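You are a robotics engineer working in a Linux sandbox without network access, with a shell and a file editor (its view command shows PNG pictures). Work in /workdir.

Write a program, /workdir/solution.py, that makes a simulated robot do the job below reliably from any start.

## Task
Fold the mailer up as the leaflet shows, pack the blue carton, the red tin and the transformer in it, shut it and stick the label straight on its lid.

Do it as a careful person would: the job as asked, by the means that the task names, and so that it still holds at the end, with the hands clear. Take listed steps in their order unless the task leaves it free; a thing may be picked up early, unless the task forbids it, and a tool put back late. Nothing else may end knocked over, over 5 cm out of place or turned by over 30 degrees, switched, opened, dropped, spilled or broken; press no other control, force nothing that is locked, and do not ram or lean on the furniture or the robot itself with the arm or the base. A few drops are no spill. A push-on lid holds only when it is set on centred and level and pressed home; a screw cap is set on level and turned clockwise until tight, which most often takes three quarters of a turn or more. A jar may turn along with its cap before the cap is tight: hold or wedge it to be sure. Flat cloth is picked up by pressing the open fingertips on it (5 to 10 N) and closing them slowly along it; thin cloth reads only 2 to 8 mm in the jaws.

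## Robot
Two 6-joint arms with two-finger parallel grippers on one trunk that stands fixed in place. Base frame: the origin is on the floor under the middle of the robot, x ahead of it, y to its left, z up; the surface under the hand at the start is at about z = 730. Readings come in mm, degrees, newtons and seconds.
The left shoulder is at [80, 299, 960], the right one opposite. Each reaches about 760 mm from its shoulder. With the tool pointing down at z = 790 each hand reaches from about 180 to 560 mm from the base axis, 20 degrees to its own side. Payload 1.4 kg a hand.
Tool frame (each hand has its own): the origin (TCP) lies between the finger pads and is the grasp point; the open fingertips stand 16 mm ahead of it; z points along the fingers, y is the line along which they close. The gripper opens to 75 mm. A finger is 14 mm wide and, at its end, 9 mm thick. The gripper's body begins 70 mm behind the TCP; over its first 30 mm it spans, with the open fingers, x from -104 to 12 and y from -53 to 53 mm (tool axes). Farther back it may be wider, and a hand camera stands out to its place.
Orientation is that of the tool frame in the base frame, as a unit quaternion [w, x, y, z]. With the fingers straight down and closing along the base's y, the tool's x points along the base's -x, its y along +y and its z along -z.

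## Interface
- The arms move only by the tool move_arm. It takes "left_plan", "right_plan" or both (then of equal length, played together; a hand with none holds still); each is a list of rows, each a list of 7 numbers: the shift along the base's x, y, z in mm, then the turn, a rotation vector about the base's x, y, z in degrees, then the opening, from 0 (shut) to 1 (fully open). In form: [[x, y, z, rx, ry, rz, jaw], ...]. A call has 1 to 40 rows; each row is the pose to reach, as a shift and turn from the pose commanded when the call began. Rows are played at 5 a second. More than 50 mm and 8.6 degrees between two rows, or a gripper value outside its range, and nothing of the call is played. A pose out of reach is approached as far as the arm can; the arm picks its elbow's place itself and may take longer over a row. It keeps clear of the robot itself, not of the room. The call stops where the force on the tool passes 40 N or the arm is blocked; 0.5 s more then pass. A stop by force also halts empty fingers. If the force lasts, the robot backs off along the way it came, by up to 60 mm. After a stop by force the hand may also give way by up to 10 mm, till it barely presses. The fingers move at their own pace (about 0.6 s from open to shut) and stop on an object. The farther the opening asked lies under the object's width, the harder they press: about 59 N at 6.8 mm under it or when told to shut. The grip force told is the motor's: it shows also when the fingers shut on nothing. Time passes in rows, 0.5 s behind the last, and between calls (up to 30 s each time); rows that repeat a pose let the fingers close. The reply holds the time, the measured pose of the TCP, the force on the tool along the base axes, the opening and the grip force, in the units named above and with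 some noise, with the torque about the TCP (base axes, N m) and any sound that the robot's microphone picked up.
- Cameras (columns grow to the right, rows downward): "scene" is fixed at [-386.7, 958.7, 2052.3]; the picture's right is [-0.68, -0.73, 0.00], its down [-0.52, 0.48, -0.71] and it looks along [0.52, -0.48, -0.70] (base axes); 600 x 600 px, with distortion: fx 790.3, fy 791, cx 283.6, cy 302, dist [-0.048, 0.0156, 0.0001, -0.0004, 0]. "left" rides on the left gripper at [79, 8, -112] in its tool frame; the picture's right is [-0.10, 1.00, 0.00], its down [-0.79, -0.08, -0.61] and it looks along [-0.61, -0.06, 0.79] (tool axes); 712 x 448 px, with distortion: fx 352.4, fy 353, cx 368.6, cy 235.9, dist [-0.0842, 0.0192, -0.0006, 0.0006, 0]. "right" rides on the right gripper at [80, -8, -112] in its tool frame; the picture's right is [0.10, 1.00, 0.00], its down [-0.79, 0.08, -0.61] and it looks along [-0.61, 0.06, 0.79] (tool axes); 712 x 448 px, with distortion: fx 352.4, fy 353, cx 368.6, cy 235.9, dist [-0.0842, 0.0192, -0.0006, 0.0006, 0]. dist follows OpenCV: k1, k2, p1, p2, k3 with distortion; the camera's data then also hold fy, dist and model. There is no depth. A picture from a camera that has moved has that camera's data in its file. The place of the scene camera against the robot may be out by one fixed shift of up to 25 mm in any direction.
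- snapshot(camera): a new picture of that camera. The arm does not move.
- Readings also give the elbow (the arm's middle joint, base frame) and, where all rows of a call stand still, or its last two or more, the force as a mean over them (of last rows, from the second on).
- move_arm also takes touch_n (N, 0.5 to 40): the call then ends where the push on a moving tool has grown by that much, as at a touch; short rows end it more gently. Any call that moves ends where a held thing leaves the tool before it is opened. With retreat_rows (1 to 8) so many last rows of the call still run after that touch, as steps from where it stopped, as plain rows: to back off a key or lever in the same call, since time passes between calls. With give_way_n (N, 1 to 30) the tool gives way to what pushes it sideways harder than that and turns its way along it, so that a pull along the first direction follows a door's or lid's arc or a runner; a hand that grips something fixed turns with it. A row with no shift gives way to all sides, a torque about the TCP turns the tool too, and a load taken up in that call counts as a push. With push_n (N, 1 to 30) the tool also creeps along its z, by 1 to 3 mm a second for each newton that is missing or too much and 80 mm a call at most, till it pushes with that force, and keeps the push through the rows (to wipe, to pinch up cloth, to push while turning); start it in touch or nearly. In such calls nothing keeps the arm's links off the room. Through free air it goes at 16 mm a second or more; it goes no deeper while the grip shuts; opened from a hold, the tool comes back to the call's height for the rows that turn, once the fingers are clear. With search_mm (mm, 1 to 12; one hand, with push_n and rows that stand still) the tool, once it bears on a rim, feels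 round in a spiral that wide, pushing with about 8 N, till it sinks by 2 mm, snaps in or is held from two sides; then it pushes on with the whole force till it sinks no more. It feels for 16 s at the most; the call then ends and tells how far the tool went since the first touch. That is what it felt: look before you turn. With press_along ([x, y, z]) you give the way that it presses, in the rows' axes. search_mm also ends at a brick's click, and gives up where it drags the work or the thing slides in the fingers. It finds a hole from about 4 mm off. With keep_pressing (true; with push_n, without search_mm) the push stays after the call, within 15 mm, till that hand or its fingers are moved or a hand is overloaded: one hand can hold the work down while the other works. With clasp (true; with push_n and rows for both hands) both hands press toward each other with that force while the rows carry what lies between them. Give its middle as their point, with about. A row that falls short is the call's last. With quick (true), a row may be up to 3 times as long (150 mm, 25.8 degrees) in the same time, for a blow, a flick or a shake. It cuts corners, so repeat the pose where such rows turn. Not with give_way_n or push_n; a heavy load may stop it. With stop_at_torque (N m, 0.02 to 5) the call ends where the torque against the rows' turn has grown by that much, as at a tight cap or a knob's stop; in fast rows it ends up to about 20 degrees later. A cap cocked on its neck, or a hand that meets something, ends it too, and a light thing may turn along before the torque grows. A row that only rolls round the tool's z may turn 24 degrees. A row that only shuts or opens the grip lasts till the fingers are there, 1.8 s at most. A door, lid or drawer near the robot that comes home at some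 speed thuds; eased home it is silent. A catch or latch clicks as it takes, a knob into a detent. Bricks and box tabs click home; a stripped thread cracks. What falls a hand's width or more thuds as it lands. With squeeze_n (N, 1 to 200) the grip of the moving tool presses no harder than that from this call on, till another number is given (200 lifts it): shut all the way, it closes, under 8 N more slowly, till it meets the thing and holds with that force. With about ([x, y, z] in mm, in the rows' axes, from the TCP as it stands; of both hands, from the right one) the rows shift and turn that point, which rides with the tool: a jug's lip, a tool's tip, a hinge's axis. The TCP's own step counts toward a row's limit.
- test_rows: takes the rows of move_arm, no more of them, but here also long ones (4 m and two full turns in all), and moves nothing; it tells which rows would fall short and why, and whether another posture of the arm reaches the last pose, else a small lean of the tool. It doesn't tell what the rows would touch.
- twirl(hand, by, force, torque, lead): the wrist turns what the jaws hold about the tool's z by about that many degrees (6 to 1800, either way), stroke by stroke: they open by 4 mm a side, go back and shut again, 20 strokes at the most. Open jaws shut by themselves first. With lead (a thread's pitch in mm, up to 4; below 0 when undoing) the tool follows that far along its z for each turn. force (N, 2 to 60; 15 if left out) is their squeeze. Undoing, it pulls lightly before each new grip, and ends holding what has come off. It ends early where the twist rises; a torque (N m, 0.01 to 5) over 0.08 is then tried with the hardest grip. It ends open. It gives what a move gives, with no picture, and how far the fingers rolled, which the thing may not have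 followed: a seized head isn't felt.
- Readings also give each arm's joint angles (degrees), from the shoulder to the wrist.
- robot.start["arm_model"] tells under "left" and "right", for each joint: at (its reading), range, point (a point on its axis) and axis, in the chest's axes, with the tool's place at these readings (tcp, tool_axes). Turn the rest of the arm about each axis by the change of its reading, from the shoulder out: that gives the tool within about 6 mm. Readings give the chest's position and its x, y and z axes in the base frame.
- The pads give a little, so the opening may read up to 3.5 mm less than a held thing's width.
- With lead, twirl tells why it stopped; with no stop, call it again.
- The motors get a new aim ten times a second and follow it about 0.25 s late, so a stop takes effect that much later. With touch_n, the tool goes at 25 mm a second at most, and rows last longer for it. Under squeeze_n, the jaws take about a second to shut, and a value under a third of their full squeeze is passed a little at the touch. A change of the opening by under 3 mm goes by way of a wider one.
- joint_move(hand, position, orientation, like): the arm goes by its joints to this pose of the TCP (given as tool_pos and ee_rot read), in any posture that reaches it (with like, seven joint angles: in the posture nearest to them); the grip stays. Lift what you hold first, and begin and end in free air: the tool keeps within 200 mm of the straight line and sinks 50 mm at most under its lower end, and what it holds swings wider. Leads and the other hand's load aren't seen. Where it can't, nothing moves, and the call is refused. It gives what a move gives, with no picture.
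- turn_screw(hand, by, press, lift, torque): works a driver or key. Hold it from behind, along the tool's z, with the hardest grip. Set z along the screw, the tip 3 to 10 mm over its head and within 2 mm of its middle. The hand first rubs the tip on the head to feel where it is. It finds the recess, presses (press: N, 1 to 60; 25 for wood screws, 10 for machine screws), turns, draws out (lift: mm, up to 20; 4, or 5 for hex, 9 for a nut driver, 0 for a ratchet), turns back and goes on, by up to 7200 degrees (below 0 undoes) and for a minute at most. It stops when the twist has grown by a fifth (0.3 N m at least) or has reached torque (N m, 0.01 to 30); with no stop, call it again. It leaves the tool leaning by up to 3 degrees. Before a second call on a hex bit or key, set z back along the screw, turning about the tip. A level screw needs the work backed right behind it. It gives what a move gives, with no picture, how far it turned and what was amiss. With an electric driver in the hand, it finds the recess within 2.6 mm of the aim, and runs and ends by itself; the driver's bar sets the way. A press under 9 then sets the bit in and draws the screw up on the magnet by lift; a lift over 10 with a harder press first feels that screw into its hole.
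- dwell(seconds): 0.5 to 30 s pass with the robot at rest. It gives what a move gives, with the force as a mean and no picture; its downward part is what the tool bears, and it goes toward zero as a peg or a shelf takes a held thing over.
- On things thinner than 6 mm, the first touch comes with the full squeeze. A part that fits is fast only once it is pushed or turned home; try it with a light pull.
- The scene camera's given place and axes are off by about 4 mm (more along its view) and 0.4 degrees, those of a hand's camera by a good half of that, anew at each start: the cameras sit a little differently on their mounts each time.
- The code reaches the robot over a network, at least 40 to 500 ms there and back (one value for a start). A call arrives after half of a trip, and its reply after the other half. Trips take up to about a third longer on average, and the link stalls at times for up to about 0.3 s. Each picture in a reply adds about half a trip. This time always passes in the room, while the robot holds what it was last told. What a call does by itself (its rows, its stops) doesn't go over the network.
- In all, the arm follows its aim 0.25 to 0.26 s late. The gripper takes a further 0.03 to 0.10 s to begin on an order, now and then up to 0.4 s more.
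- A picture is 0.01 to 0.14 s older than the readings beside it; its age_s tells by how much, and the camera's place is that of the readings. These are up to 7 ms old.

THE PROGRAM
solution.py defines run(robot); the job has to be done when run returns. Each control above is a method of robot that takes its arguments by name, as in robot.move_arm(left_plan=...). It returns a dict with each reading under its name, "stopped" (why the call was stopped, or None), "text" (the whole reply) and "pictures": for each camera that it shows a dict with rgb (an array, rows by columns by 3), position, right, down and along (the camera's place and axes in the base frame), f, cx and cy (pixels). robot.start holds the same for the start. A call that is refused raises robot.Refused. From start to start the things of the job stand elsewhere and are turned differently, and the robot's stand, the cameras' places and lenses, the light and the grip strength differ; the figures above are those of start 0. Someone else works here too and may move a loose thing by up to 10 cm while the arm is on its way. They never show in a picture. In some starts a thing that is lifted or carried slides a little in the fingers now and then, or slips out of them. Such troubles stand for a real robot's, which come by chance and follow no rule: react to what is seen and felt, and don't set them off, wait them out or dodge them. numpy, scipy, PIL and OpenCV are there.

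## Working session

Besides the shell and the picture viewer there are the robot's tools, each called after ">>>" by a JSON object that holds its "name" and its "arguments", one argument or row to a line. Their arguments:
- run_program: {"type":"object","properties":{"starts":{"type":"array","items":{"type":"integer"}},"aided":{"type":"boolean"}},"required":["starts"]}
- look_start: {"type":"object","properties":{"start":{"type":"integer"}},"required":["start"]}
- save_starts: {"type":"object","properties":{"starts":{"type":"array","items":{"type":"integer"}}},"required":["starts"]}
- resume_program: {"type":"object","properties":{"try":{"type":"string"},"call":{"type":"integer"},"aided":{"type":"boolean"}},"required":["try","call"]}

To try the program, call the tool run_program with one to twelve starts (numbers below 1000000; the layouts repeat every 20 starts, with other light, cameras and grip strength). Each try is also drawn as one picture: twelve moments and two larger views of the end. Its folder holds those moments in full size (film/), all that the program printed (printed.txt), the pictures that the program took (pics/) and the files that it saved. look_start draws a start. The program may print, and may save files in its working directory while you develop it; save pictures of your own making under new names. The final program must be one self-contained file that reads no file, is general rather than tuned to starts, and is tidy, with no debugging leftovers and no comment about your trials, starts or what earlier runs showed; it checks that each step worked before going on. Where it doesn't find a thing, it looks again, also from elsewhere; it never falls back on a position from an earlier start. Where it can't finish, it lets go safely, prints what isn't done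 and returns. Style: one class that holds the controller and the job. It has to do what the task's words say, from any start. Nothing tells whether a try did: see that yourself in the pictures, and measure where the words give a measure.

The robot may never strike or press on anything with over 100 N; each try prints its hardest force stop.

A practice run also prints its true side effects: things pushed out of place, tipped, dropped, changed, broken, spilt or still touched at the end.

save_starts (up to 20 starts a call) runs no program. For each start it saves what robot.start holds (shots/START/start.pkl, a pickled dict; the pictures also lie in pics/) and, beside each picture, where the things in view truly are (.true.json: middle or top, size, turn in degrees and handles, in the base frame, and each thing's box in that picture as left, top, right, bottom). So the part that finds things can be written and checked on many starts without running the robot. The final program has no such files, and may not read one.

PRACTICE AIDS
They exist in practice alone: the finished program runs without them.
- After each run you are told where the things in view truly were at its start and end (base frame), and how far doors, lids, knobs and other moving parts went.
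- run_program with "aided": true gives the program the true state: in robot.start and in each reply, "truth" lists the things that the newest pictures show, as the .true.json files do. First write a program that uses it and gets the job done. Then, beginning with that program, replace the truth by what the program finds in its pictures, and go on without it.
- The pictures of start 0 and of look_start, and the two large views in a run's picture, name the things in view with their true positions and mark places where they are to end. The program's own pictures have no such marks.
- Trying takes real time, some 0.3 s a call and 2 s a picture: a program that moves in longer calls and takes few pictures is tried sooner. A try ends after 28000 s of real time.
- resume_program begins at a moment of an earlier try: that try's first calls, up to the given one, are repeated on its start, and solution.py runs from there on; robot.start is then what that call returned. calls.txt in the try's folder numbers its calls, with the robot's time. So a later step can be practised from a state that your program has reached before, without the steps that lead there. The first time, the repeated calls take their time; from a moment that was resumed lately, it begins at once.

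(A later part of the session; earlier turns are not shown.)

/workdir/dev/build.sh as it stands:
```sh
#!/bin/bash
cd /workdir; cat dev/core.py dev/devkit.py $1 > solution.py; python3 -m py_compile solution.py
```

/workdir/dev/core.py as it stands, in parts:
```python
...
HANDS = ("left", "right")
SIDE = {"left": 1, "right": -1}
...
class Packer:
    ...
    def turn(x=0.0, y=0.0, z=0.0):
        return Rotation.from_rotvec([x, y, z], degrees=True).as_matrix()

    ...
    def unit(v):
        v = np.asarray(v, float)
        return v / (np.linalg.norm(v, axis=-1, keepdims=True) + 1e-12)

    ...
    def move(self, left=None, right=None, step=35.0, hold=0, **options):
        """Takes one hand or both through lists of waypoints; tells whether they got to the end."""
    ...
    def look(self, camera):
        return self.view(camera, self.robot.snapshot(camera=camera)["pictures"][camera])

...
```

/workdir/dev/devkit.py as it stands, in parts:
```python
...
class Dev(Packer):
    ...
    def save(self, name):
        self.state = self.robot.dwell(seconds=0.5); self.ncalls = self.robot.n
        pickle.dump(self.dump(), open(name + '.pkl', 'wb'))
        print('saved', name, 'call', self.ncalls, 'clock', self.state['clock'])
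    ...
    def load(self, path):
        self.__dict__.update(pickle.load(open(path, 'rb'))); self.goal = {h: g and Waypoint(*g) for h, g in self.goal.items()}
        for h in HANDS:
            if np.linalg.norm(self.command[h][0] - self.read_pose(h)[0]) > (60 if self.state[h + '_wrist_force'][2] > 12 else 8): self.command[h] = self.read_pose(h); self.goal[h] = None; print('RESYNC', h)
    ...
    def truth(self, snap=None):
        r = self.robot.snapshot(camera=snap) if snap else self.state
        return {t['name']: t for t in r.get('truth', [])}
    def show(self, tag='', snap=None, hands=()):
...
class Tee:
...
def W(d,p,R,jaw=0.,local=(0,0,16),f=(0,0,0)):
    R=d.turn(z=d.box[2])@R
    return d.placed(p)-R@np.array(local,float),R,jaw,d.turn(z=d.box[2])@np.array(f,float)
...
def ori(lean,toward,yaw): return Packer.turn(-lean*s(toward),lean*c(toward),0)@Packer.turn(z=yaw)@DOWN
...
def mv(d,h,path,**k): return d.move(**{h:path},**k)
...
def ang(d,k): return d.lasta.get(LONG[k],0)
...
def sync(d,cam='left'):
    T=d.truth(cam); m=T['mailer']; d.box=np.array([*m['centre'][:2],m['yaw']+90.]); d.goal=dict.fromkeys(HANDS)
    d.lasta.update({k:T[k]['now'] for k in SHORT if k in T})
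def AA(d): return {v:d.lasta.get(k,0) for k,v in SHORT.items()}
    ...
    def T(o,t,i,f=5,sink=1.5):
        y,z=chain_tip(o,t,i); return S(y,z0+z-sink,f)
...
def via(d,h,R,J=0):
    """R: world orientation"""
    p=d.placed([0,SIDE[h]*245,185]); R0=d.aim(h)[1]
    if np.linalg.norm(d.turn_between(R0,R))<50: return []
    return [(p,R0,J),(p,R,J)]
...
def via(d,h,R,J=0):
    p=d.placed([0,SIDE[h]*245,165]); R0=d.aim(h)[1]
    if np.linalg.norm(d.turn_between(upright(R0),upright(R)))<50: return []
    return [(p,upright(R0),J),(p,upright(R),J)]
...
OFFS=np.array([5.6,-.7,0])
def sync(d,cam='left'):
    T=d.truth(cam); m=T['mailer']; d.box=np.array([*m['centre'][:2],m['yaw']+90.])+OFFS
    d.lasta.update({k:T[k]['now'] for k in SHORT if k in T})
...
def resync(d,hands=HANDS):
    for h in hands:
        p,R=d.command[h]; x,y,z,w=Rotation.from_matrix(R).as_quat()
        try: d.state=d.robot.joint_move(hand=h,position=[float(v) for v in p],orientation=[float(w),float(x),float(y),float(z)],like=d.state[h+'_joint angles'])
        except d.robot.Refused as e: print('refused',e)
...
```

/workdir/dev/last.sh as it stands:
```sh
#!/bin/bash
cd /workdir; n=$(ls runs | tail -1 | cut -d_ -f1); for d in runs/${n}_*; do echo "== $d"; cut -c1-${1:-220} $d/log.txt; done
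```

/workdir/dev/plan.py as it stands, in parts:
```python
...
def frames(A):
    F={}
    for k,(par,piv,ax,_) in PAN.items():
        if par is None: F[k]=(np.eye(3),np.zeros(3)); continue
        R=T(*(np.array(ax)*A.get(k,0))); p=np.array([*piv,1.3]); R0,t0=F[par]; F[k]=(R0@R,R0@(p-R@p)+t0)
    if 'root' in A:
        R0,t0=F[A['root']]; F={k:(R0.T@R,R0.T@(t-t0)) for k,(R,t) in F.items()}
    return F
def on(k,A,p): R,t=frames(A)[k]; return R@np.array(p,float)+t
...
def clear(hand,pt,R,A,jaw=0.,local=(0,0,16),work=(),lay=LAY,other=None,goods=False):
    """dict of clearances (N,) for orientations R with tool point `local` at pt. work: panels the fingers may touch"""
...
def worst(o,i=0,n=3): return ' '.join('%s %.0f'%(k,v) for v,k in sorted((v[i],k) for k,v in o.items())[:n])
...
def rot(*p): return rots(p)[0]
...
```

>>> {"name": "resume_program", "arguments": {
  "try": "075_start9",
  "call": 127,
  "aided": true
}}

```text
start 9: the program ran to its end; ended at 386 s after 46 calls; force stops 0; side effects: none; picture: runs/076_start9/film.png
truly, at the start (base frame, mm): mailer middle [324.0, 65.0, 742.0], turned -90.0 degrees; blue carton middle [545.0, 303.0, 752.0], turned 91.0 degrees; mailer inside top [328.0, 65.0, 744.0], turned -90.0 degrees; red tin middle [370.0, 329.0, 751.0], turned -144.0 degrees; transformer middle [545.0, 369.0, 752.0], turned 177.0 degrees; label middle [492.0, -210.0, 816.0], turned -90.0 degrees; mailer right front ear middle [237.0, -51.0, 742.0], turned to -0.0 degrees (shut 90.0, open 0.0); mailer right outer wall middle [324.0, -58.0, 742.0], turned to 0.0 degrees (shut 90.0, open 0.0); mailer right wall top middle [324.0, -90.0, 742.0], turned to -0.0 degrees (shut 90.0, open 0.0); mailer right inner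 wall middle [324.0, -122.0, 742.0], turned to -0.0 degrees (shut 90.0, open 0.0); mailer left inner wall middle [324.0, 252.0, 742.0], turned to -0.0 degrees (shut 90.0, open 0.0); mailer front wall middle [236.0, 65.0, 742.0], turned to 0.0 degrees (shut 90.0, open 0.0); mailer left wall top middle [324.0, 220.0, 742.0], turned to -0.0 degrees (shut 90.0, open 0.0); mailer right back ear middle [411.0, -51.0, 742.0], turned to 0.0 degrees (shut 90.0, open 0.0); mailer left outer wall middle [324.0, 187.0, 742.0], turned to 0.0 degrees (shut 90.0, open 0.0); packing board middle [394.0, 65.0, 735.0], turned -90.0 degrees
truly, at the end (base frame, mm): mailer middle [349.0, 52.0, 742.0], turned -85.0 degrees; blue carton middle [545.0, 303.0, 752.0], turned 91.0 degrees; mailer inside top [353.0, 52.0, 744.0], turned -85.0 degrees; red tin middle [370.0, 329.0, 751.0], turned -144.0 degrees; transformer middle [545.0, 369.0, 752.0], turned 177.0 degrees; label middle [492.0, -210.0, 816.0], turned -90.0 degrees; mailer left lid wing middle [404.0, 160.0, 859.0], turned to -1.2 degrees (shut 90.0, open 0.0); mailer right lid wing middle [420.0, -46.0, 859.0], turned to 0.6 degrees (shut 90.0, open 0.0); mailer left wall top middle [341.0, 142.0, 801.0], turned to 79.5 degrees (shut 90.0, open 0.0); mailer right wall top middle [356.0, -38.0, 801.0], turned to 87.7 degrees (shut 90.0, open 0.0); mailer left front ear middle [307.0, 139.0, 772.0], turned to 89.5 degrees (shut 90.0, open 0.0); mailer right front ear middle [321.0, -41.0, 772.0], turned to 89.5 degrees (shut 90.0, open 0.0); mailer left outer wall middle [341.0, 145.0, 772.0], turned to 89.6 degrees (shut 90.0, open 0.0); mailer left inner wall middle [342.0, 138.0, 773.0], turned to 99.6 degrees (shut 90.0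, open 0.0); cable reeler supply drum middle [70.0, 680.0, 1030.0], turned to 0.0 degrees (shut 0.0, open 360.0); mailer right outer wall middle [356.0, -42.0, 772.0], turned to 89.5 degrees (shut 90.0, open 0.0)
truly, parts that move: mailer right front ear turns from 90 (shut) to 0 (open) degrees: -0 at the start, -0 to 92.9 on the way, 89.5 at the end; mailer right outer wall turns from 90 (shut) to 0 (open) degrees: 0 at the start, 0 to 90.5 on the way, 89.5 at the end; mailer right wall top turns from 90 (shut) to 0 (open) degrees: -0 at the start, -0 to 98.7 on the way, 87.7 at the end; mailer right inner wall turns from 90 (shut) to 0 (open) degrees: -0 at the start, -0 to 111.5 on the way, 91.6 at the end; mailer left inner wall turns from 90 (shut) to 0 (open) degrees: -0 at the start, -0 to 108.6 on the way, 99.6 at the end; mailer front wall turns from 90 (shut) to 0 (open) degrees: 0 at the start, 0 to 86.6 on the way, 86.5 at the end; mailer left wall top turns from 90 (shut) to 0 (open) degrees: -0 at the start, -0 to 98.8 on the way, 79.5 at the end; mailer right back ear turns from 90 (shut) to 0 (open) degrees: 0 at the start, 0 to 89.5 on the way, 89.5 at the end
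```

```bash
cd /workdir; dev/last.sh 260
```

```text
== runs/076_start9
[345.6  65.3   2. ] {'F': 86.4, 'B': 88.3, 'lid': 0.2, 'flap': -0.0, 'wL': 0.6, 'wR': 0.6, 'eFL': -4.7, 'eFR': 90.0, 'eBL': 0.9, 'eBR': 90.0, 'oL': 0.1, 'tL': 1.0, 'iL': -0.0, 'oR': 90.2, 'tR': 87.7, 'iR': 92.1}
released #129 M(340,66,742) y2 t0 oR=89.5
[345.6  65.3   2. ] {'F': 86.4, 'B': 88.3, 'lid': 0.2, 'flap': -0.0, 'wL': 0.6, 'wR': 0.6, 'eFL': -4.7, 'eFR': 89.5, 'eBL': 1.0, 'eBR': 90.0, 'oL': 0.1, 'tL': 1.0, 'iL': -0.0, 'oR': 89.5, 'tR': 87.7, 'iR': 91.6}
  hold [-40.3 -50.    0.3] [-1.3, -3.3, 23.5]
held #134  r err[-0.6  3.   0.3] F[-1.3 -3.3 23.5]
eBL #136 wL=-4.3 eBL=160 l err[-2.1 -0.6 -0.5] F[-1.3  1.2  1.8]
rel #138 wL=-1.3 eBL=91.7
eFL #140 eFL=164 l err[3.6 1.8 0.2] F[0.5 0.5 1. ]
rel #142 eFL=93.8
first #149 M(340,67,742) y2 t0 oL=6.9 tL=6.3 iL=5.7 l err[0.2 1.6 2. ] F[-0.6  4.8 -2.1]
down #150 oL=0.2 tL=1 iL=1.1
second #151 oL=6.5 tL=48.3 iL=14.6 l err[ 0.9 -0.1  1.1] F[-0.9  2.6 -0.6]
back #152 oL=0.8 tL=22.1 iL=1.3 l err[0.7 0.4 0. ] F[ 0.4 -0.4 -0.3]
under #153 tL=24.4 l err[ 0.9 -0.8  0.5] F[-1.9  1.1  1.4]
(60, 40) #154 oL=57.5 tL=42.7 iL=8.7 l err[ 0.3  3.  -0.4] F[ 1.5  1.5 -0.5]
(85, 55) #155 oL=88 l err[ 1.   1.2 -0.6] F[-1.4 -0.1  3. ]
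90 #156 oL=88.7 tL=73.6 iL=11.5 l err[ 0.6  1.6 -1.3] F[0.1 0.8 3. ]
156 w37.1 g1 #158 M(341,62,742) y2 t0 eFL=92.7 oL=90.4 tL=98.8 iL=55.1 l err[-1.8  6.1 -0.8] F[-0.8  0.2  2.7]
     o90.4 t98.8 i55.1 tab y59.7 z4.8 tip [-8.8 77.5 19.4]
squeezed w11.4 g40 #159 M(347,58,742) y5 t0 eFL=90 eBL=90 tL=71.5 iL=109 l err[-3.9 10.  -3.5] F[-2.3  1.9 14.6]
     o90.4 t71.5 i108.6 tab y86.5 z2.2 tip [-6.7 83.7 16. ]
light w12.4 g12 #160 tL=76.5 iL=104 l err[-3.7 10.1 -3.1] F[-0.9  1.  11.3]
     o90.4 t76.5 i103.8 tab y86.5 z1.6 tip [-6.8 83.6 15.6]
   ! #161 heard: click, click
drag 2 w13.4 g8 #161 tL=80.1 iL=100 l err[-4.5  9.5 -3. ] F[-2.7  0.4 13.6]
     o90.4 t80.1 i100.3 tab y86.5 z1.2 tip [-6.1 84.2 13.5]
open w26.5 g0 #162 M(349,52,742) y5 t0 oL=89.6 iL=99.6 l err[-0.3  2.9 -0.3] F[-0.3  1.9  0.5]
     o89.6 t80.1 i99.6 tab y85.8 z1.3 tip [-5.8 81.3 13.8]
press w0.0 g39 #163  l err[ 6.1 -2.7  3.3] F[-0.6  0.9 -0.1]
     o89.6 t80.1 i99.6 tab y85.8 z1.3 tip [-17.6  91.2  59.2]
press w0.0 g39 #164  l err[ 9.8 -3.8  5.3] F[-0.2  0.4  0.8]
     o89.6 t80.1 i99.6 tab y85.8 z1.3 tip [-21.2  92.3  55.2]
press w0.0 g39 #165  l err[15.2 -5.9  8.8] F[-0.1  0.4  1.5]
     o89.6 t80.1 i99.6 tab y85.8 z1.3 tip [-26.7  94.4  49.7]
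off w0.0 g40 #167  l err[-0.4  1.2  0.7] F[ 0.6 -0.7 -0.4]
     o89.6 t80.1 i99.6 tab y85.8 z1.3 tip [ -9.6 148.8 139.3]
saved box call 173 clock 385.8
real 153 s
```

```bash
cd /workdir
ls runs/076_start9 runs/076_start9/pics runs/076_start9/film; python3 -c "
from PIL import Image
print(Image.open('/workdir/runs/076_start9/film.png').size)"
```

```text
runs/076_start9:
box.pkl
calls.txt
film
film.png
k.txt
log.txt
pics
printed.txt
s129.pkl
s134.pkl
s136.pkl
s138.pkl
s140.pkl
s142.pkl
s149.pkl
s150.pkl
s151.pkl
s152.pkl
s153.pkl
s154.pkl
s155.pkl
s156.pkl
s158.pkl
s159.pkl
s160.pkl
s161.pkl
s162.pkl
s163.pkl
s164.pkl
s165.pkl
s167.pkl
solution.py

runs/076_start9/film:
00_258s.png
01_272s.png
02_287s.png
03_287s.png
04_306s.png
05_323s.png
06_343s.png
07_363s.png
08_383s.png
09_383s.png
10_385s.png
11_386s.png

runs/076_start9/pics:
161_right.json
161_right.png
162_right.json
162_right.png
167_right.json
167_right.png
206_left.json
206_left.png
212_scene.json
212_scene.png
(1280, 1000)
```

View /workdir/runs/076_start9/film.png

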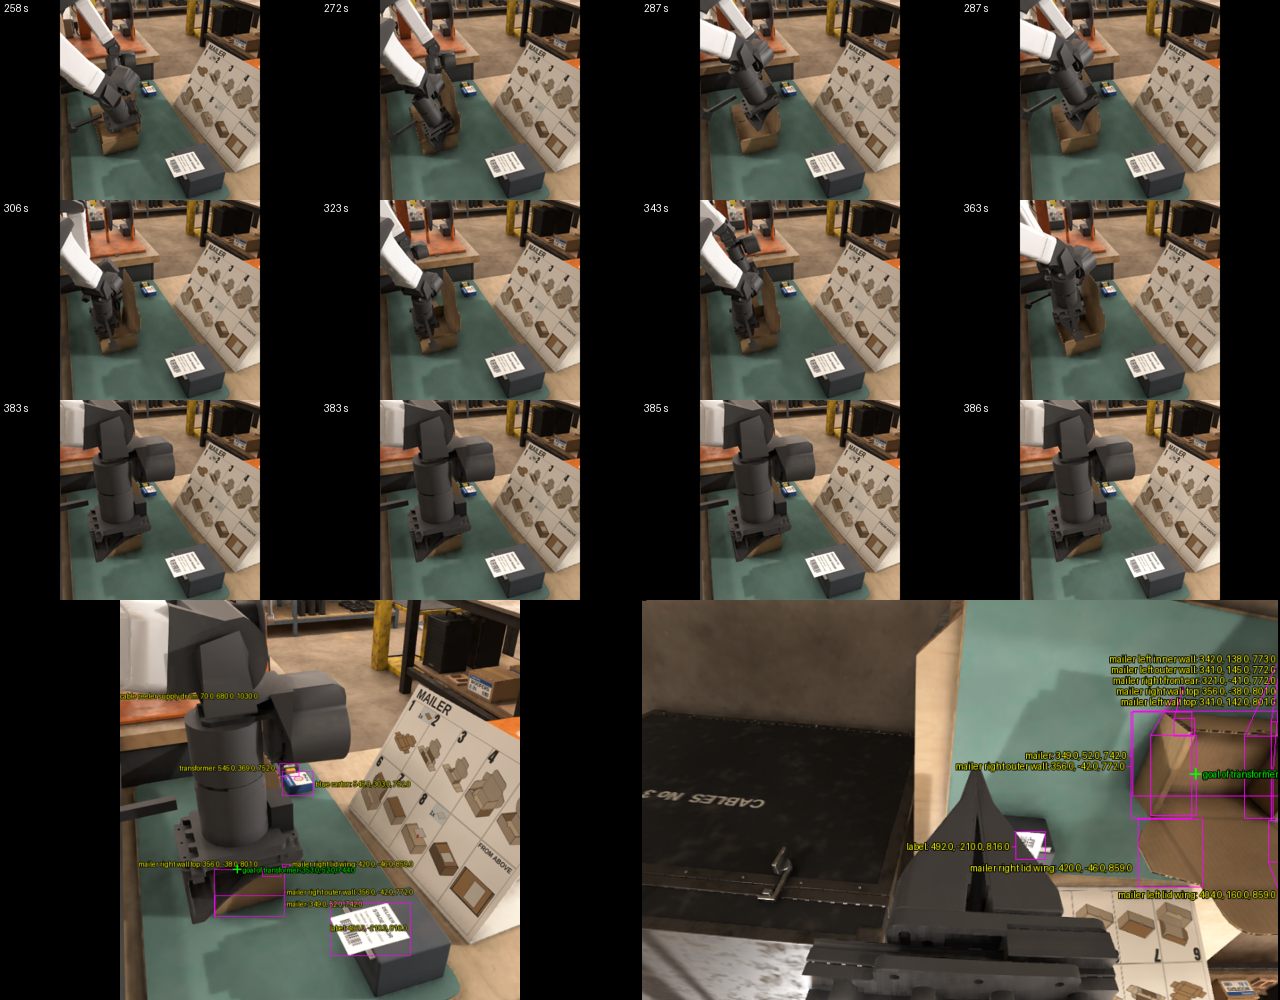

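```bash
cd /workdir; cat > dev/p12.py <<'EOF'
import sys; sys.path.insert(0,'/workdir/dev')
import plan
from plan import *
BOX=dict(F=86.4,B=88.3,eFL=90,eFR=90,eBL=90,eBR=90,oL=90,oR=90,tL=90,tR=90,iL=90,iR=90)
lay=[(352,52),(352,166),(378,175),(425,60)]
def ck(tag,h,pt,R,A,**k): print(tag,worst(clear(h,pt,R,{**BOX,**A},lay=lay,**k),0,4))
if __name__=='__main__':
  for p in (30,34,38):
    ck('carton %d'%p,'left',(14,33,13),rot(-p,0,0),{},jaw=60/75,local=(0,0,12))
    ck('tin %d'%p,'left',(22,-35,13),rot(-p,0,0),{},jaw=54/75,local=(0,0,12))
  for p in (14,18,22): ck('trafo %d'%p,'left',(-23,-32,13),rot(-p,0,0),{},jaw=48/75,local=(0,0,12))
  print('flap pinch')
  for h,g in (('left',1),('right',-1)):
    for yaw in (90,-90):
      for lean in (0,30,50):
        out=[]
        for f in (0,30,55,80,105):
            A={**BOX,'flap':f}; pt=on('flap',A,(270,g*40,1.3))
            o=clear(h,pt,rot(-f,g*lean,yaw),A,lay=lay,local=(0,0,12),work={'flap':0}); o.pop('flap'); out.append('%d: %s'%(f,worst(o,0,1)))
        print(h,yaw,lean,' | '.join(out))
EOF
python3 dev/p12.py
```

```text
carton 30 lid -0 wL -0 flap 4 iL 10
tin 30 lid -8 wR -6 flap -0 iR 11
carton 34 lid 8 wL 8 iL 9 tL 9
tin 34 lid 0 wR 0 iR 10 tR 10
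carton 38 iL 8 tL 8 oL 14 eFL 14
tin 38 iR 8 tR 9 lid 9 wR 9
trafo 14 flap -13 lid 3 wR 3 iR 17
trafo 18 flap 2 lid 11 wR 11 iR 17
trafo 22 shelf 16 iR 17 flap 17 tR 18
flap pinch
left 90 0 0: joint -5 | 30: joint -3 | 55: joint 1 | 80: joint -9 | 105: joint -124
left 90 30 0: joint 20 | 30: joint 19 | 55: joint 24 | 80: joint -3 | 105: joint -100
left 90 50 0: joint 22 | 30: joint 27 | 55: joint 31 | 80: joint 1 | 105: joint -80
left -90 0 0: joint -32 | 30: lid 39 | 55: lid 39 | 80: joint 8 | 105: joint -103
left -90 30 0: joint 19 | 30: lid 38 | 55: joint 25 | 80: joint -11 | 105: joint -121
left -90 50 0: joint 19 | 30: joint 32 | 55: joint 28 | 80: joint -7 | 105: joint -111
right 90 0 0: joint -32 | 30: joint -32 | 55: joint 26 | 80: joint 26 | 105: joint -55
right 90 30 0: joint -32 | 30: lid 38 | 55: lid 37 | 80: joint 25 | 105: joint -52
right 90 50 0: joint 31 | 30: lid 37 | 55: lid 37 | 80: joint 8 | 105: joint -53
right -90 0 0: joint -32 | 30: joint -38 | 55: joint -34 | 80: joint 5 | 105: joint -73
right -90 30 0: joint -24 | 30: joint -18 | 55: joint -1 | 80: joint 12 | 105: joint -60
right -90 50 0: joint -31 | 30: joint -15 | 55: joint 5 | 80: joint 7 | 105: joint -45
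```

```bash
cd /workdir; cat > dev/p13.py <<'EOF'
from p12 import *
def line(tag,h,steps,drop=(),**k):
    out=[]
    for name,pt,R,A,*o in steps:
        kk=dict(k,**(o[0] if o else {})); r=clear(h,pt,R,{**BOX,**A},lay=lay,**kk)
        for d in drop: r.pop(d,None)
        out.append('%s: %s'%(name,worst(r,0,2)))
    print(tag,' | '.join(out))
print('flap'); 
for lean in (40,46,52):
  line('R lean %d'%lean,'right',[(f,on('flap',{**BOX,'flap':f},(270,-30,1.3)),T(y=-f)@ori(lean,270,90),{'flap':f}) for f in (0,30,60,70,80)],drop=['flap'],local=(0,0,12))
print('wings')
def wp(g,w,lean,s=70,d=38):
    k='wL' if g>0 else 'wR'
    return on(k,{**BOX,k:w},(117.5+s,g*(82+d),1.3)),T(z=g*w)@ori(lean,90*g,-90*g)
for lean in (45,55,62):
  for h,g in(('left',1),('right',-1)):
    st=[]
    for w in (0,30,60,80,88):
        p,R=wp(g,w,lean); q,Q=wp(-g,w,lean)
        st.append((w,p,R,{'wL':w,'wR':w,'flap':55},dict(other=('right' if g>0 else 'left',q,Q,0))))
    line('%s %d'%(h,lean),h,st,drop=['wL','wR'],local=(0,0,12))
print('draw')
for lean in (45,55):
  for h,g in(('left',1),('right',-1)):
    st=[];k='wL' if g>0 else 'wR'
    for th,w in ((0,40),(0,95),(30,95),(55,95)):
        A={'wL':w,'wR':w,'flap':55,'lid':th}
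        st.append(((th,w),on(k,{**BOX,**A},(117.5+80,g*114,-1)),ori(lean,90*g,-90*g),A))
    line('%s %d'%(h,lean),h,st,drop=['wL','wR'],local=(-6,0,16))
print('claw')
for lean in (0,20,35,50):
    st=[]
    for th,f in ((35,57),(52,57),(52,106),(69,106)):
        A={'wL':90,'wR':90,'flap':f,'lid':th}; B={**BOX,**A}
        a=on('lid',B,(117.5+70,0,-1));b=on('flap',B,(232+32,0,-1)); v=a-b; p=np.degrees(np.arctan2(v[2],v[0]))
        st.append(((th,f,round(p),round(np.linalg.norm(v))),(a+b)/2,T(y=-p)@ori(lean,270,90),A,dict(jaw=np.linalg.norm(v)/75)))
    line('R %d'%lean,'right',st,drop=['lid','flap'])
EOF
cd dev; python3 p13.py
```

```text
flap
R lean 40 0: joint -32 lid 38 | 30: lid 37 wR 47 | 60: lid 37 joint 51 | 70: lid 37 joint 43 | 80: joint 17 lid 37
R lean 46 0: joint 10 lid 38 | 30: lid 37 wR 46 | 60: lid 37 joint 47 | 70: lid 37 joint 39 | 80: joint 13 lid 37
R lean 52 0: joint 33 lid 38 | 30: lid 37 wR 45 | 60: lid 36 joint 44 | 70: lid 36 joint 37 | 80: joint 9 lid 36
wings
left 45 0: joint 14 lid 38 | 30: flap 32 lid 37 | 60: flap 16 lid 37 | 80: flap 9 lid 37 | 88: flap 5 arm 14
right 45 0: lid 38 flap 42 | 30: flap 32 lid 37 | 60: flap 16 lid 37 | 80: flap 9 lid 37 | 88: flap 5 arm 14
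left 55 0: joint 0 lid 38 | 30: lid 38 flap 43 | 60: flap 27 joint 31 | 80: flap 19 joint 23 | 88: flap 15 arm 22
right 55 0: lid 38 flap 49 | 30: lid 38 flap 43 | 60: flap 27 lid 37 | 80: flap 19 shelf 37 | 88: flap 15 arm 22
left 62 0: joint -13 lid 39 | 30: lid 38 joint 41 | 60: joint 21 flap 35 | 80: joint 12 flap 27 | 88: joint 13 flap 23
right 62 0: lid 39 joint 43 | 30: lid 38 flap 49 | 60: flap 35 lid 38 | 80: flap 27 shelf 37 | 88: flap 23 arm 30
draw
left 45 (0, 40): joint 15 lid 35 | (0, 95): flap 11 joint 22 | (30, 95): lid 7 flap 11 | (55, 95): lid 7 flap 11
right 45 (0, 40): lid 35 flap 38 | (0, 95): flap 11 lid 27 | (30, 95): lid 7 flap 11 | (55, 95): lid 7 flap 11
left 55 (0, 40): joint 0 lid 36 | (0, 95): joint 8 flap 20 | (30, 95): joint 4 lid 16 | (55, 95): joint 3 lid 13
right 55 (0, 40): lid 36 flap 44 | (0, 95): flap 20 lid 28 | (30, 95): lid 16 flap 19 | (55, 95): lid 13 oR 19
claw
R 0 (35, 57, -33, 70): joint -40 wL 45 | (52, 57, -16, 70): joint -32 wL 45 | (52, 106, 2, 51): joint -32 wL 30 | (69, 106, 19, 51): joint -32 F 18
R 20 (35, 57, -33, 70): joint -32 wL 58 | (52, 57, -16, 70): joint -32 wL 58 | (52, 106, 2, 51): joint -32 wR 48 | (69, 106, 19, 51): F 17 joint 43
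R 35 (35, 57, -33, 70): joint -32 wR 37 | (52, 57, -16, 70): joint 7 wR 37 | (52, 106, 2, 51): wR 29 joint 48 | (69, 106, 19, 51): F 16 wR 29
R 50 (35, 57, -33, 70): joint 14 wR 23 | (52, 57, -16, 70): wR 23 joint 61 | (52, 106, 2, 51): wR 14 F 49 | (69, 106, 19, 51): wR 14 F 16
```

```bash
cd /workdir; cat > dev/p14.py <<'EOF'
from p12 import *
def line(tag,h,steps,drop=(),**k):
    out=[]
    for name,pt,R,A,*o in steps:
        kk=dict(k,**(o[0] if o else {})); r=clear(h,pt,R,{**BOX,**A},lay=lay,**kk)
        for d in drop: r.pop(d,None)
        out.append('%s: %s'%(name,worst(r,0,2)))
    print(tag,' | '.join(out))
for yaw in (90,-90):
  for lean in (10,20,30):
    st=[]
    for th,f in ((35,57),(52,57),(52,106),(69,106),(88,95)):
        A={'wL':90,'wR':90,'flap':f,'lid':th}; B={**BOX,**A}
        a=on('lid',B,(117.5+70,0,-1));b=on('flap',B,(232+32,0,-1)); v=a-b; p=max(-10,np.degrees(np.arctan2(v[2],v[0])))
        st.append(((th,f,round(p),round(np.linalg.norm(v))),(a+b)/2,T(y=-p)@ori(lean,90,yaw),A,dict(jaw=np.linalg.norm(v)/75)))
    line('L %d %d'%(yaw,lean),'left',st,drop=['lid','flap','F'])
EOF
cd dev; python3 p14.py; python3 - <<'EOF'
import json,glob
for n in (9,0,3):
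    for f in sorted(glob.glob('/workdir/shots/%d/pics/*scene.true.json'%n)):
        T=json.load(open(f)); T=T if isinstance(T,list) else T.get('things',T)
        for t in T:
            if t['name'] in('blue carton','red tin','transformer','label','mailer inside'): print(t)
    break
EOF
```

```text
L 90 10 (35, 57, -10, 70): joint -2 wL 30 | (52, 57, -10, 70): joint -4 wL 35 | (52, 106, 2, 51): joint -8 wL 21 | (69, 106, 19, 51): joint -14 wL 21 | (88, 95, 34, 56): joint -16 wL 23
L 90 20 (35, 57, -10, 70): joint 2 wL 22 | (52, 57, -10, 70): joint 0 wL 25 | (52, 106, 2, 51): joint -2 wL 17 | (69, 106, 19, 51): joint -6 wL 17 | (88, 95, 34, 56): joint -6 wL 16
L 90 30 (35, 57, -10, 70): joint 5 wL 14 | (52, 57, -10, 70): joint 3 wL 15 | (52, 106, 2, 51): joint 2 wL 14 | (69, 106, 19, 51): joint -0 wL 14 | (88, 95, 34, 56): joint 1 tL 10
L -90 10 (35, 57, -10, 70): joint 12 wR 50 | (52, 57, -10, 70): joint 26 wR 50 | (52, 106, 2, 51): wR 40 joint 53 | (69, 106, 19, 51): wR 40 joint 51 | (88, 95, 34, 56): joint 26 shelf 43
L -90 20 (35, 57, -10, 70): joint 27 wL 50 | (52, 57, -10, 70): joint 39 wL 57 | (52, 106, 2, 51): wL 48 wR 54 | (69, 106, 19, 51): joint 43 wL 48 | (88, 95, 34, 56): joint 16 shelf 37
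L -90 30 (35, 57, -10, 70): joint 39 wL 41 | (52, 57, -10, 70): wL 46 joint 50 | (52, 106, 2, 51): wL 34 joint 66 | (69, 106, 19, 51): wL 34 joint 38 | (88, 95, 34, 56): joint 10 shelf 34
{'name': 'blue carton', 'centre': [545.0, 303.0, 752.0], 'size': [56.0, 56.0, 22.0], 'yaw': 91.0, 'tilt': 0, 'foot_top_z': [741.0, 763.0], 'box': [243, 257, 289, 293]}
{'name': 'mailer inside', 'top': [328.0, 65.0, 744.0], 'size': [142.0, 91.0], 'yaw': -90.0}
{'name': 'red tin', 'centre': [370.0, 329.0, 751.0], 'size': [50.0, 50.0, 20.0], 'yaw': -144.0, 'tilt': 0, 'foot_top_z': [741.0, 761.0], 'box': [149, 289, 167, 299]}
{'name': 'transformer', 'centre': [545.0, 369.0, 752.0], 'size': [44.0, 34.0, 22.0], 'yaw': 177.0, 'tilt': 0, 'foot_top_z': [741.0, 763.0], 'box': [239, 245, 268, 264]}
{'name': 'label', 'centre': [492.0, -210.0, 816.0], 'size': [70.0, 90.0, 0.0], 'yaw': -90.0, 'tilt': 0, 'foot_top_z': [815.0, 817.0], 'box': [314, 454, 435, 533]}
```

```bash
cd /workdir; cat >> dev/devkit.py <<'EOF'
BOX=dict(F=86.4,B=88.3)
def pack(d):
    h='left'; T=d.truth('scene')
    for name,spot,p,size in(('blue carton',(20,33),35,56),('red tin',(22,-35),38,50),('transformer',(-24,-32),21,44)):
        t=T[name]; cen=np.array(t['centre'])+[*OFFS[:2],0]; yaw=(t['yaw']+25)%90-25 if name!='red tin' else 10
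        off=6 if name=='blue carton' else 0
        R=d.turn(z=yaw)@rot(-p,0,0); P=lambda z,J:(cen+d.turn(z=yaw)@[-off,0,0]+[0,0,z]-R@[0,0,11.],R,J)
        mv(d,h,[W(d,[-20,230,130],rot(-p,0,0),1),P(90,1),P(30,1),P(0,1)],hold=1); mv(d,h,[P(0,0)],hold=4,squeeze_n=25); w=d.state[h+'_width']; d.show('%s w%.1f'%(name,w),hands=[h])
        Q=lambda x,y,z,J=0:W(d,[x-off,y,z],rot(-p,0,0),J,(0,0,11))
        mv(d,h,[P(40,0),P(100,0),Q(-20,230,125),Q(spot[0]-20,spot[1],115),Q(spot[0]-5,spot[1],85),Q(*spot,45),Q(*spot,25),Q(*spot,14)],hold=1); d.show('down',hands=[h])
        J=(w+6)/75; mv(d,h,[Q(*spot,14,J),Q(*spot,14,J),Q(spot[0]-4,spot[1],30,J),Q(spot[0]-15,spot[1],90,J),Q(-20,100,125,J)],squeeze_n=200); d.show('up')
    mv(d,h,[W(d,[-20,230,130],rot(-p,0,0),1)]); d.look(h)
def crease_flap(d):
    h='right'
    def G(th,f,a,jaw=0,r=38,edge=0,up=0,push=0):
        A={**BOX,'lid':th,'flap':f}; p=on('flap',A,(232+r,-30,1.3-1.3*edge)); v=d.unit(np.array([61,p[1],60])-p)
        return W(d,p+[0,-up*.7,up*.7],d.turn(y=-a)@ori(50,270,90),jaw,(0,-37.5*jaw*edge,12+4*edge),v*push)
    q=G(0,0,0,.6,up=60); mv(d,h,via(d,h,q[1],.6)+[q,G(0,0,0,.6)],hold=1); d.show('straddle',hands=[h])
    mv(d,h,[G(0,0,0,.3),G(0,0,0,0)],hold=3); d.show('pinched w%.1f'%d.state[h+'_width'],hands=[h])
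    mv(d,h,[G(0,f,f) for f in (15,30,45,60,72)],hold=1); d.show('72',hands=[h])
    mv(d,h,[G(2,72,72,j,r=35,edge=1,push=2) for j in (.1,.3,.5,.8)],hold=1); d.show('opened',hands=[h])
    for f,a in ((85,68),(97,62),(108,56)):
        mv(d,h,[G(4,f,a,.8,r=35,edge=1,push=4)],hold=1); d.show('%d'%f,hands=[h])
    d.state=d.robot.dwell(seconds=3)
    mv(d,h,[G(2,f,56,.8,r=35,edge=1,push=k) for f,k in((90,2),(70,1),(50,0))]+[G(0,50,52,.8,r=35,edge=.5,up=80)]); d.show('released',hands=[h])
def fold_wings(d):
    LEAN={1:47,-1:50}
    def G(g,w,jaw=0,out=0):
        k='wL' if g>0 else 'wR'; R=d.turn(z=g*w)@ori(LEAN[g],90*g,-90*g)
        return W(d,on(k,{**BOX,k:w},(117.5+70,g*(82+36),1.3))-out*R[:,2],R,jaw)
    both=lambda fn,**k:d.move(left=fn(1),right=fn(-1),**k)
    for h in HANDS:
        q=G(SIDE[h],0,.6,70); mv(d,h,via(d,h,q[1],.6)+[q])
    both(lambda g:[G(g,0,.6)],hold=1); d.show('straddle',hands=HANDS)
    both(lambda g:[G(g,0,.3),G(g,0,0)],hold=3); d.show('pinched %.1f %.1f'%(d.state['left_width'],d.state['right_width']),hands=HANDS)
    both(lambda g:[G(g,w) for w in (15,30,45,60,72,84)],hold=12); d.show('84',hands=HANDS)
    both(lambda g:[G(g,70),G(g,55),G(g,48,.15),G(g,46,.3),G(g,46,.3,50)]); d.show('released',hands=HANDS)
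    def P(g,th,w,f=0,out=0):
        k='wL' if g>0 else 'wR'; A={**BOX,'lid':th,k:w}; R=ori(LEAN[g],90*g,-90*g)
        return W(d,on(k,A,(117.5+78,g*(82+34),0))+[0,g*out,0],R,0,(2,0,17),frames(A)[k][0][:,2]*f)
    both(lambda g:[P(g,0,45,out=45),P(g,0,45,out=8)],hold=1); d.show('beside',hands=HANDS)
    both(lambda g:[P(g,0,w,f) for w,f in((50,1),(65,2),(80,3),(90,3),(97,3))],step=12,hold=1); d.show('in',hands=HANDS)
    for part in ((10,20,30),(40,50,58)):
        both(lambda g:[P(g,th,97,3) for th in part],step=12,hold=1); d.show('lid %d'%part[-1],hands=HANDS)
    both(lambda g:[P(g,58,90,0,10),P(g,58,90,0,70)]); d.show('free'); d.state=d.robot.dwell(seconds=2); d.show('free')
EOF
cat > dev/e23.py <<'EOF'
def main(robot):
    d = Dev(robot,'/workdir/runs/076_start9/box.pkl'); sync(d,'scene'); print(d.box,AA(d))
    if ang(d,'tR')<75 or ang(d,'tL')<75: return
    pack(d); resync(d); sync(d,'scene'); print(d.box)
    crease_flap(d); sync(d,'left'); fold_wings(d); d.look('scene'); d.look('left'); d.save('wings')
EOF
dev/build.sh dev/e23.py
```

```text
(no output)
```

>>> {"name": "resume_program", "arguments": {
  "try": "076_start9",
  "call": 173,
  "aided": true
}}

```text
start 9: the program ran to its end; ended at 401 s after 6 calls; force stops 0; side effects: none; picture: runs/077_start9/film.png
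truly, at the start (base frame, mm): mailer middle [324.0, 65.0, 742.0], turned -90.0 degrees; blue carton middle [545.0, 303.0, 752.0], turned 91.0 degrees; mailer inside top [328.0, 65.0, 744.0], turned -90.0 degrees; red tin middle [370.0, 329.0, 751.0], turned -144.0 degrees; transformer middle [545.0, 369.0, 752.0], turned 177.0 degrees; label middle [492.0, -210.0, 816.0], turned -90.0 degrees; mailer right front ear middle [237.0, -51.0, 742.0], turned to -0.0 degrees (shut 90.0, open 0.0); mailer right outer wall middle [324.0, -58.0, 742.0], turned to 0.0 degrees (shut 90.0, open 0.0); mailer right wall top middle [324.0, -90.0, 742.0], turned to -0.0 degrees (shut 90.0, open 0.0); mailer right inner wall middle [324.0, -122.0, 742.0], turned to -0.0 degrees (shut 90.0, open 0.0); mailer left inner wall middle [324.0, 252.0, 742.0], turned to -0.0 degrees (shut 90.0, open 0.0); mailer front wall middle [236.0, 65.0, 742.0], turned to 0.0 degrees (shut 90.0, open 0.0); mailer left wall top middle [324.0, 220.0, 742.0], turned to -0.0 degrees (shut 90.0, open 0.0); mailer right back ear middle [411.0, -51.0, 742.0], turned to 0.0 degrees (shut 90.0, open 0.0); mailer left outer wall middle [324.0, 187.0, 742.0], turned to 0.0 degrees (shut 90.0, open 0.0); packing board middle [394.0, 65.0, 735.0], turned -90.0 degrees
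truly, at the end (base frame, mm): mailer middle [346.0, 57.0, 742.0], turned -87.0 degrees; blue carton middle [365.0, 89.0, 755.0], turned 93.0 degrees; mailer inside top [350.0, 57.0, 744.0], turned -87.0 degrees; transformer middle [545.0, 369.0, 752.0], turned 177.0 degrees; label middle [492.0, -210.0, 816.0], turned -90.0 degrees; mailer left wall top middle [341.0, 147.0, 801.0], turned to 79.4 degrees (shut 90.0, open 0.0); mailer left lid wing middle [405.0, 163.0, 859.0], turned to -1.2 degrees (shut 90.0, open 0.0); mailer left front ear middle [307.0, 145.0, 772.0], turned to 89.5 degrees (shut 90.0, open 0.0); mailer left inner wall middle [341.0, 143.0, 773.0], turned to 99.8 degrees (shut 90.0, open 0.0); mailer left outer wall middle [341.0, 150.0, 772.0], turned to 89.6 degrees (shut 90.0, open 0.0); mailer left back ear middle [375.0, 148.0, 771.0], turned to 89.5 degrees (shut 90.0, open 0.0); mailer lid middle [409.0, 60.0, 858.0], turned to -0.4 degrees (shut 90.0, open 0.0); mailer front wall middle [285.0, 54.0, 771.0], turned to 86.4 degrees (shut 90.0, open 0.0); mailer tuck flap middle [413.0, 60.0, 940.0], turned to -0.0 degrees (shut 90.0, open 0.0); mailer back wall middle [406.0, 60.0, 772.0], turned to 87.8 degrees (shut 90.0, open 0.0); packing board middle [394.0, 65.0, 735.0], turned -90.0 degrees
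truly, parts that move: mailer right front ear turns from 90 (shut) to 0 (open) degrees: -0 at the start, -0 to 89.5 on the way, 89.5 at the end; mailer right outer wall turns from 90 (shut) to 0 (open) degrees: 0 at the start, 0 to 89.5 on the way, 89.5 at the end; mailer right wall top turns from 90 (shut) to 0 (open) degrees: -0 at the start, -0 to 87.7 on the way, 87.7 at the end; mailer right inner wall turns from 90 (shut) to 0 (open) degrees: -0 at the start, -0 to 91.6 on the way, 91.6 at the end; mailer left inner wall turns from 90 (shut) to 0 (open) degrees: -0 at the start, -0 to 111.2 on the way, 99.8 at the end; mailer front wall turns from 90 (shut) to 0 (open) degrees: 0 at the start, 0 to 86.5 on the way, 86.4 at the end; mailer left wall top turns from 90 (shut) to 0 (open) degrees: -0 at the start, -0 to 98.6 on the way, 79.4 at the end; mailer right back ear turns from 90 (shut) to 0 (open) degrees: 0 at the start, 0 to 0 on the way, 0 at the end
```

```bash
cd /workdir; dev/last.sh 260
```

```text
== runs/077_start9
[353.6  52.3   4. ] {'F': 86.4, 'B': 88.3, 'lid': 0.2, 'flap': -0.0, 'wL': -1.2, 'wR': 0.6, 'eFL': 89.5, 'eFR': 89.5, 'eBL': 89.5, 'eBR': 90.0, 'oL': 89.6, 'tL': 79.1, 'iL': 100.0, 'oR': 89.5, 'tR': 87.7, 'iR': 91.6}
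blue carton w54.6 #177 M(348,53,742) y4 t0 lid=-0.5 l err[ 0.2  0.5 -0.8] F[-0.2 -0.1  1.2]
down #178  l err[ 1.3 -1.1 -2.4] F[ 0.1 -0.9  2.5]
up #179 M(346,57,742) y3 t0 
Traceback (most recent call last):
  File "solution.py", line 530, in run
    try: main(robot)
  File "solution.py", line 1118, in main
    pack(d); resync(d); sync(d,'scene'); print(d.box)
  File "solution.py", line 1074, in pack
    t=T[name]; cen=np.array(t['centre'])+[*OFFS[:2],0]; yaw=(t['yaw']+25)%90-25 if name!='red tin' else 10
KeyError: 'red tin'

real 23 s
```

```bash
cd /workdir; sed -i "s|h='left'; T=d.truth('scene')|h='left'; import json; T={t['name']:t for t in (lambda j:j if isinstance(j,list) else j['things'])(json.load(open('/workdir/shots/9/pics/000_scene.true.json')))}|" dev/devkit.py; ls shots/9/pics; head -c 200 shots/9/pics/000_scene.true.json; dev/build.sh dev/e23.py
```

```text
000_left.json
000_left.png
000_left.true.json
000_right.json
000_right.png
000_right.true.json
000_scene.json
000_scene.png
000_scene.true.json
{"time_s": 0.0, "things": [{"name": "mailer", "centre": [324.0, 65.0, 742.0], "size": [186.0, 118.0, 3.0], "yaw": -90.0, "tilt": 0, "foot_top_z": [741.0, 744.0], "box": [92, 352, 216, 470]}, {"name": 
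```

>>> {"name": "resume_program", "arguments": {
  "try": "076_start9",
  "call": 173,
  "aided": true
}}

```text
start 9: the program ran to its end; ended at 492 s after 43 calls; force stops 0; side effects: none; picture: runs/078_start9/film.png
truly, at the start (base frame, mm): mailer middle [324.0, 65.0, 742.0], turned -90.0 degrees; blue carton middle [545.0, 303.0, 752.0], turned 91.0 degrees; mailer inside top [328.0, 65.0, 744.0], turned -90.0 degrees; red tin middle [370.0, 329.0, 751.0], turned -144.0 degrees; transformer middle [545.0, 369.0, 752.0], turned 177.0 degrees; label middle [492.0, -210.0, 816.0], turned -90.0 degrees; mailer right front ear middle [237.0, -51.0, 742.0], turned to -0.0 degrees (shut 90.0, open 0.0); mailer right outer wall middle [324.0, -58.0, 742.0], turned to 0.0 degrees (shut 90.0, open 0.0); mailer right wall top middle [324.0, -90.0, 742.0], turned to -0.0 degrees (shut 90.0, open 0.0); mailer right inner wall middle [324.0, -122.0, 742.0], turned to -0.0 degrees (shut 90.0, open 0.0); mailer left inner wall middle [324.0, 252.0, 742.0], turned to -0.0 degrees (shut 90.0, open 0.0); mailer front wall middle [236.0, 65.0, 742.0], turned to 0.0 degrees (shut 90.0, open 0.0); mailer left wall top middle [324.0, 220.0, 742.0], turned to -0.0 degrees (shut 90.0, open 0.0); mailer right back ear middle [411.0, -51.0, 742.0], turned to 0.0 degrees (shut 90.0, open 0.0); mailer left outer wall middle [324.0, 187.0, 742.0], turned to 0.0 degrees (shut 90.0, open 0.0); packing board middle [394.0, 65.0, 735.0], turned -90.0 degrees
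truly, at the end (base frame, mm): mailer middle [346.0, 47.0, 742.0], turned -84.0 degrees; transformer middle [325.0, 16.0, 764.0], turned -176.0 degrees; label middle [492.0, -210.0, 816.0], turned -90.0 degrees; mailer right wall top middle [355.0, -43.0, 801.0], turned to 88.2 degrees (shut 90.0, open 0.0); mailer left wall top middle [336.0, 137.0, 801.0], turned to 79.4 degrees (shut 90.0, open 0.0); mailer right outer wall middle [356.0, -46.0, 772.0], turned to 89.5 degrees (shut 90.0, open 0.0); mailer right front ear middle [321.0, -46.0, 772.0], turned to 89.5 degrees (shut 90.0, open 0.0); mailer left outer wall middle [336.0, 140.0, 772.0], turned to 89.6 degrees (shut 90.0, open 0.0); mailer left front ear middle [302.0, 133.0, 772.0], turned to 89.5 degrees (shut 90.0, open 0.0); mailer right lid wing middle [391.0, -41.0, 856.0], turned to 60.9 degrees (shut 90.0, open 0.0); mailer right inner wall middle [355.0, -39.0, 772.0], turned to 91.0 degrees (shut 90.0, open 0.0); mailer left lid wing middle [372.0, 144.0, 856.0], turned to 56.8 degrees (shut 90.0, open 0.0); mailer left inner wall middle [337.0, 133.0, 773.0], turned to 99.8 degrees (shut 90.0, open 0.0); mailer right back ear middle [390.0, -39.0, 771.0], turned to 89.5 degrees (shut 90.0, open 0.0); mailer left back ear middle [371.0, 140.0, 771.0], turned to 89.5 degrees (shut 90.0, open 0.0); mailer front wall middle [285.0, 40.0, 771.0], turned to 86.4 degrees (shut 90.0, open 0.0)
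truly, parts that move: mailer right front ear turns from 90 (shut) to 0 (open) degrees: -0 at the start, -0 to 89.5 on the way, 89.5 at the end; mailer right outer wall turns from 90 (shut) to 0 (open) degrees: 0 at the start, 0 to 89.5 on the way, 89.5 at the end; mailer right wall top turns from 90 (shut) to 0 (open) degrees: -0 at the start, -0 to 88.3 on the way, 88.2 at the end; mailer right inner wall turns from 90 (shut) to 0 (open) degrees: -0 at the start, -0 to 91.6 on the way, 91 at the end; mailer left inner wall turns from 90 (shut) to 0 (open) degrees: -0 at the start, -0 to 100 on the way, 99.8 at the end; mailer front wall turns from 90 (shut) to 0 (open) degrees: 0 at the start, 0 to 86.4 on the way, 86.4 at the end; mailer left wall top turns from 90 (shut) to 0 (open) degrees: -0 at the start, -0 to 79.4 on the way, 79.4 at the end; mailer right back ear turns from 90 (shut) to 0 (open) degrees: 0 at the start, 0 to 89.5 on the way, 89.5 at the end
```

```bash
cd /workdir; dev/last.sh 260
```

```text
== runs/078_start9
[353.6  52.3   4. ] {'F': 86.4, 'B': 88.3, 'lid': 0.2, 'flap': -0.0, 'wL': -1.2, 'wR': 0.6, 'eFL': 89.5, 'eFR': 89.5, 'eBL': 90.0, 'eBR': 90.0, 'oL': 89.6, 'tL': 79.1, 'iL': 100.0, 'oR': 89.5, 'tR': 87.7, 'iR': 91.6}
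blue carton w54.6 #176 M(348,53,742) y4 t0 lid=-0.5 l err[-0.8  0.5 -1.2] F[ 1.9 -0.3  2.3]
down #177  l err[ 1.6 -0.9 -2.4] F[-0.5 -0.6  2.7]
up #178 M(346,56,742) y3 t0 
red tin w48.6 #180  l err[ 0.6 -1.1 -0.7] F[ 0.2 -0.4 -0.8]
down #181 M(346,55,744) y3 t1 lid=-1.2 l err[ 0.9  1.1 -1.8] F[-2.7  2.6  7.3]
up #182 M(345,50,742) y5 t0 
transformer w33.1 #184  l err[-0.5  0.4  0.2] F[0.  0.6 0.3]
down #185  l err[-0.2  0.5 -4.2] F[-2.5  1.2 11.5]
up #186 
[350.6  49.3   5. ]
straddle #192  r err[ 1.7 -0.6 -1.8] F[-0.7 -1.   1. ]
pinched w1.9 #193 M(345,49,743) y5 t0 lid=1.6 r err[ 1.4 -0.5  0.2] F[2.6 1.6 1.6]
72 #194 M(345,49,742) y6 t0 lid=-0.4 flap=72.7 r err[ 1.7 -0.7  3.3] F[-1.2 -1.8  1.7]
opened #195 lid=2.3 flap=57.3 r err[-0.8 -1.3 -8.5] F[-0.1 -0.5  4.6]
85 #196 lid=3.1 flap=69.1 r err[-2.  -0.8 -6. ] F[0.4 0.5 1.8]
97 #197 lid=2.4 r err[ -5.9  -0.6 -12.7] F[-0.9 -1.2  2.9]
108 #198 lid=1.2 flap=68.3 r err[ -9.5  -2.2 -18.7] F[-0.6 -0.5  4.3]
released #200 flap=37.2 r err[-2.   2.   1.7] F[ 0.2  0.5 -2.9]
straddle #204  l err[ 0.1  1.8 -2.3] F[0.9 0.4 0.3] r err[-0.3  0.1 -1.4] F[-3.6  1.2 -0.3]
pinched 1.7 1.6 #205 M(345,49,743) y6 t0 wL=-0.4 wR=-0.1 l err[-0.2  0.9 -0.9] F[-1.  -0.3 -0.1] r err[ 1.  -0.6 -1.4] F[-3.2 -0.1  0.9]
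84 #206 M(345,46,742) y7 t0 lid=1.9 flap=35 wL=81.5 wR=83.7 l err[ 1.4  1.3 -0.4] F[-3.3  2.8  2.7] r err[ 0.   1.  -0.2] F[ 0.2 -1.4 -1. ]
released #207 M(346,47,742) y7 t0 wL=43.7 wR=45 l err[0.6 0.7 0.5] F[ 0.  -0.4 -1.2] r err[-0.1 -1.  -1.6] F[ 0.6  0.7 -2. ]
beside #208 lid=-1.2 wL=51 wR=57.8 l err[ 4.7 -0.6 -0.9] F[1.1 2.1 0.4] r err[ 2.   0.4 -0.7] F[-1.4 -1.3  0.3]
in #209 M(346,47,742) y6 t0 flap=33.7 wL=99.1 wR=111 l err[ 4.2  0.4 -0.5] F[-3.9  1.4 -0.9] r err[-2.   0.8  0.7] F[ 1.4 -3.6 -0.5]
lid 30 #210 lid=12.9 wL=108 l err[-1.5  5.6 -4.1] F[1.2 1.3 3.1] r err[-1.9 -3.4 -4.3] F[ 1.5 -3.2  3. ]
lid 58 #211 M(346,47,748) y6 t6 wL=98.7 wR=101 l err[ 2.4  6.5 -6.8] F[-1.9  4.6  5.6] r err[ 1.5 -4.7 -6.8] F[-1.3 -5.7  6.4]
free #212 M(346,47,742) y6 t0 wL=56.8 wR=60.9
free #213 
saved wings call 216 clock 491.6
real 143 s
```

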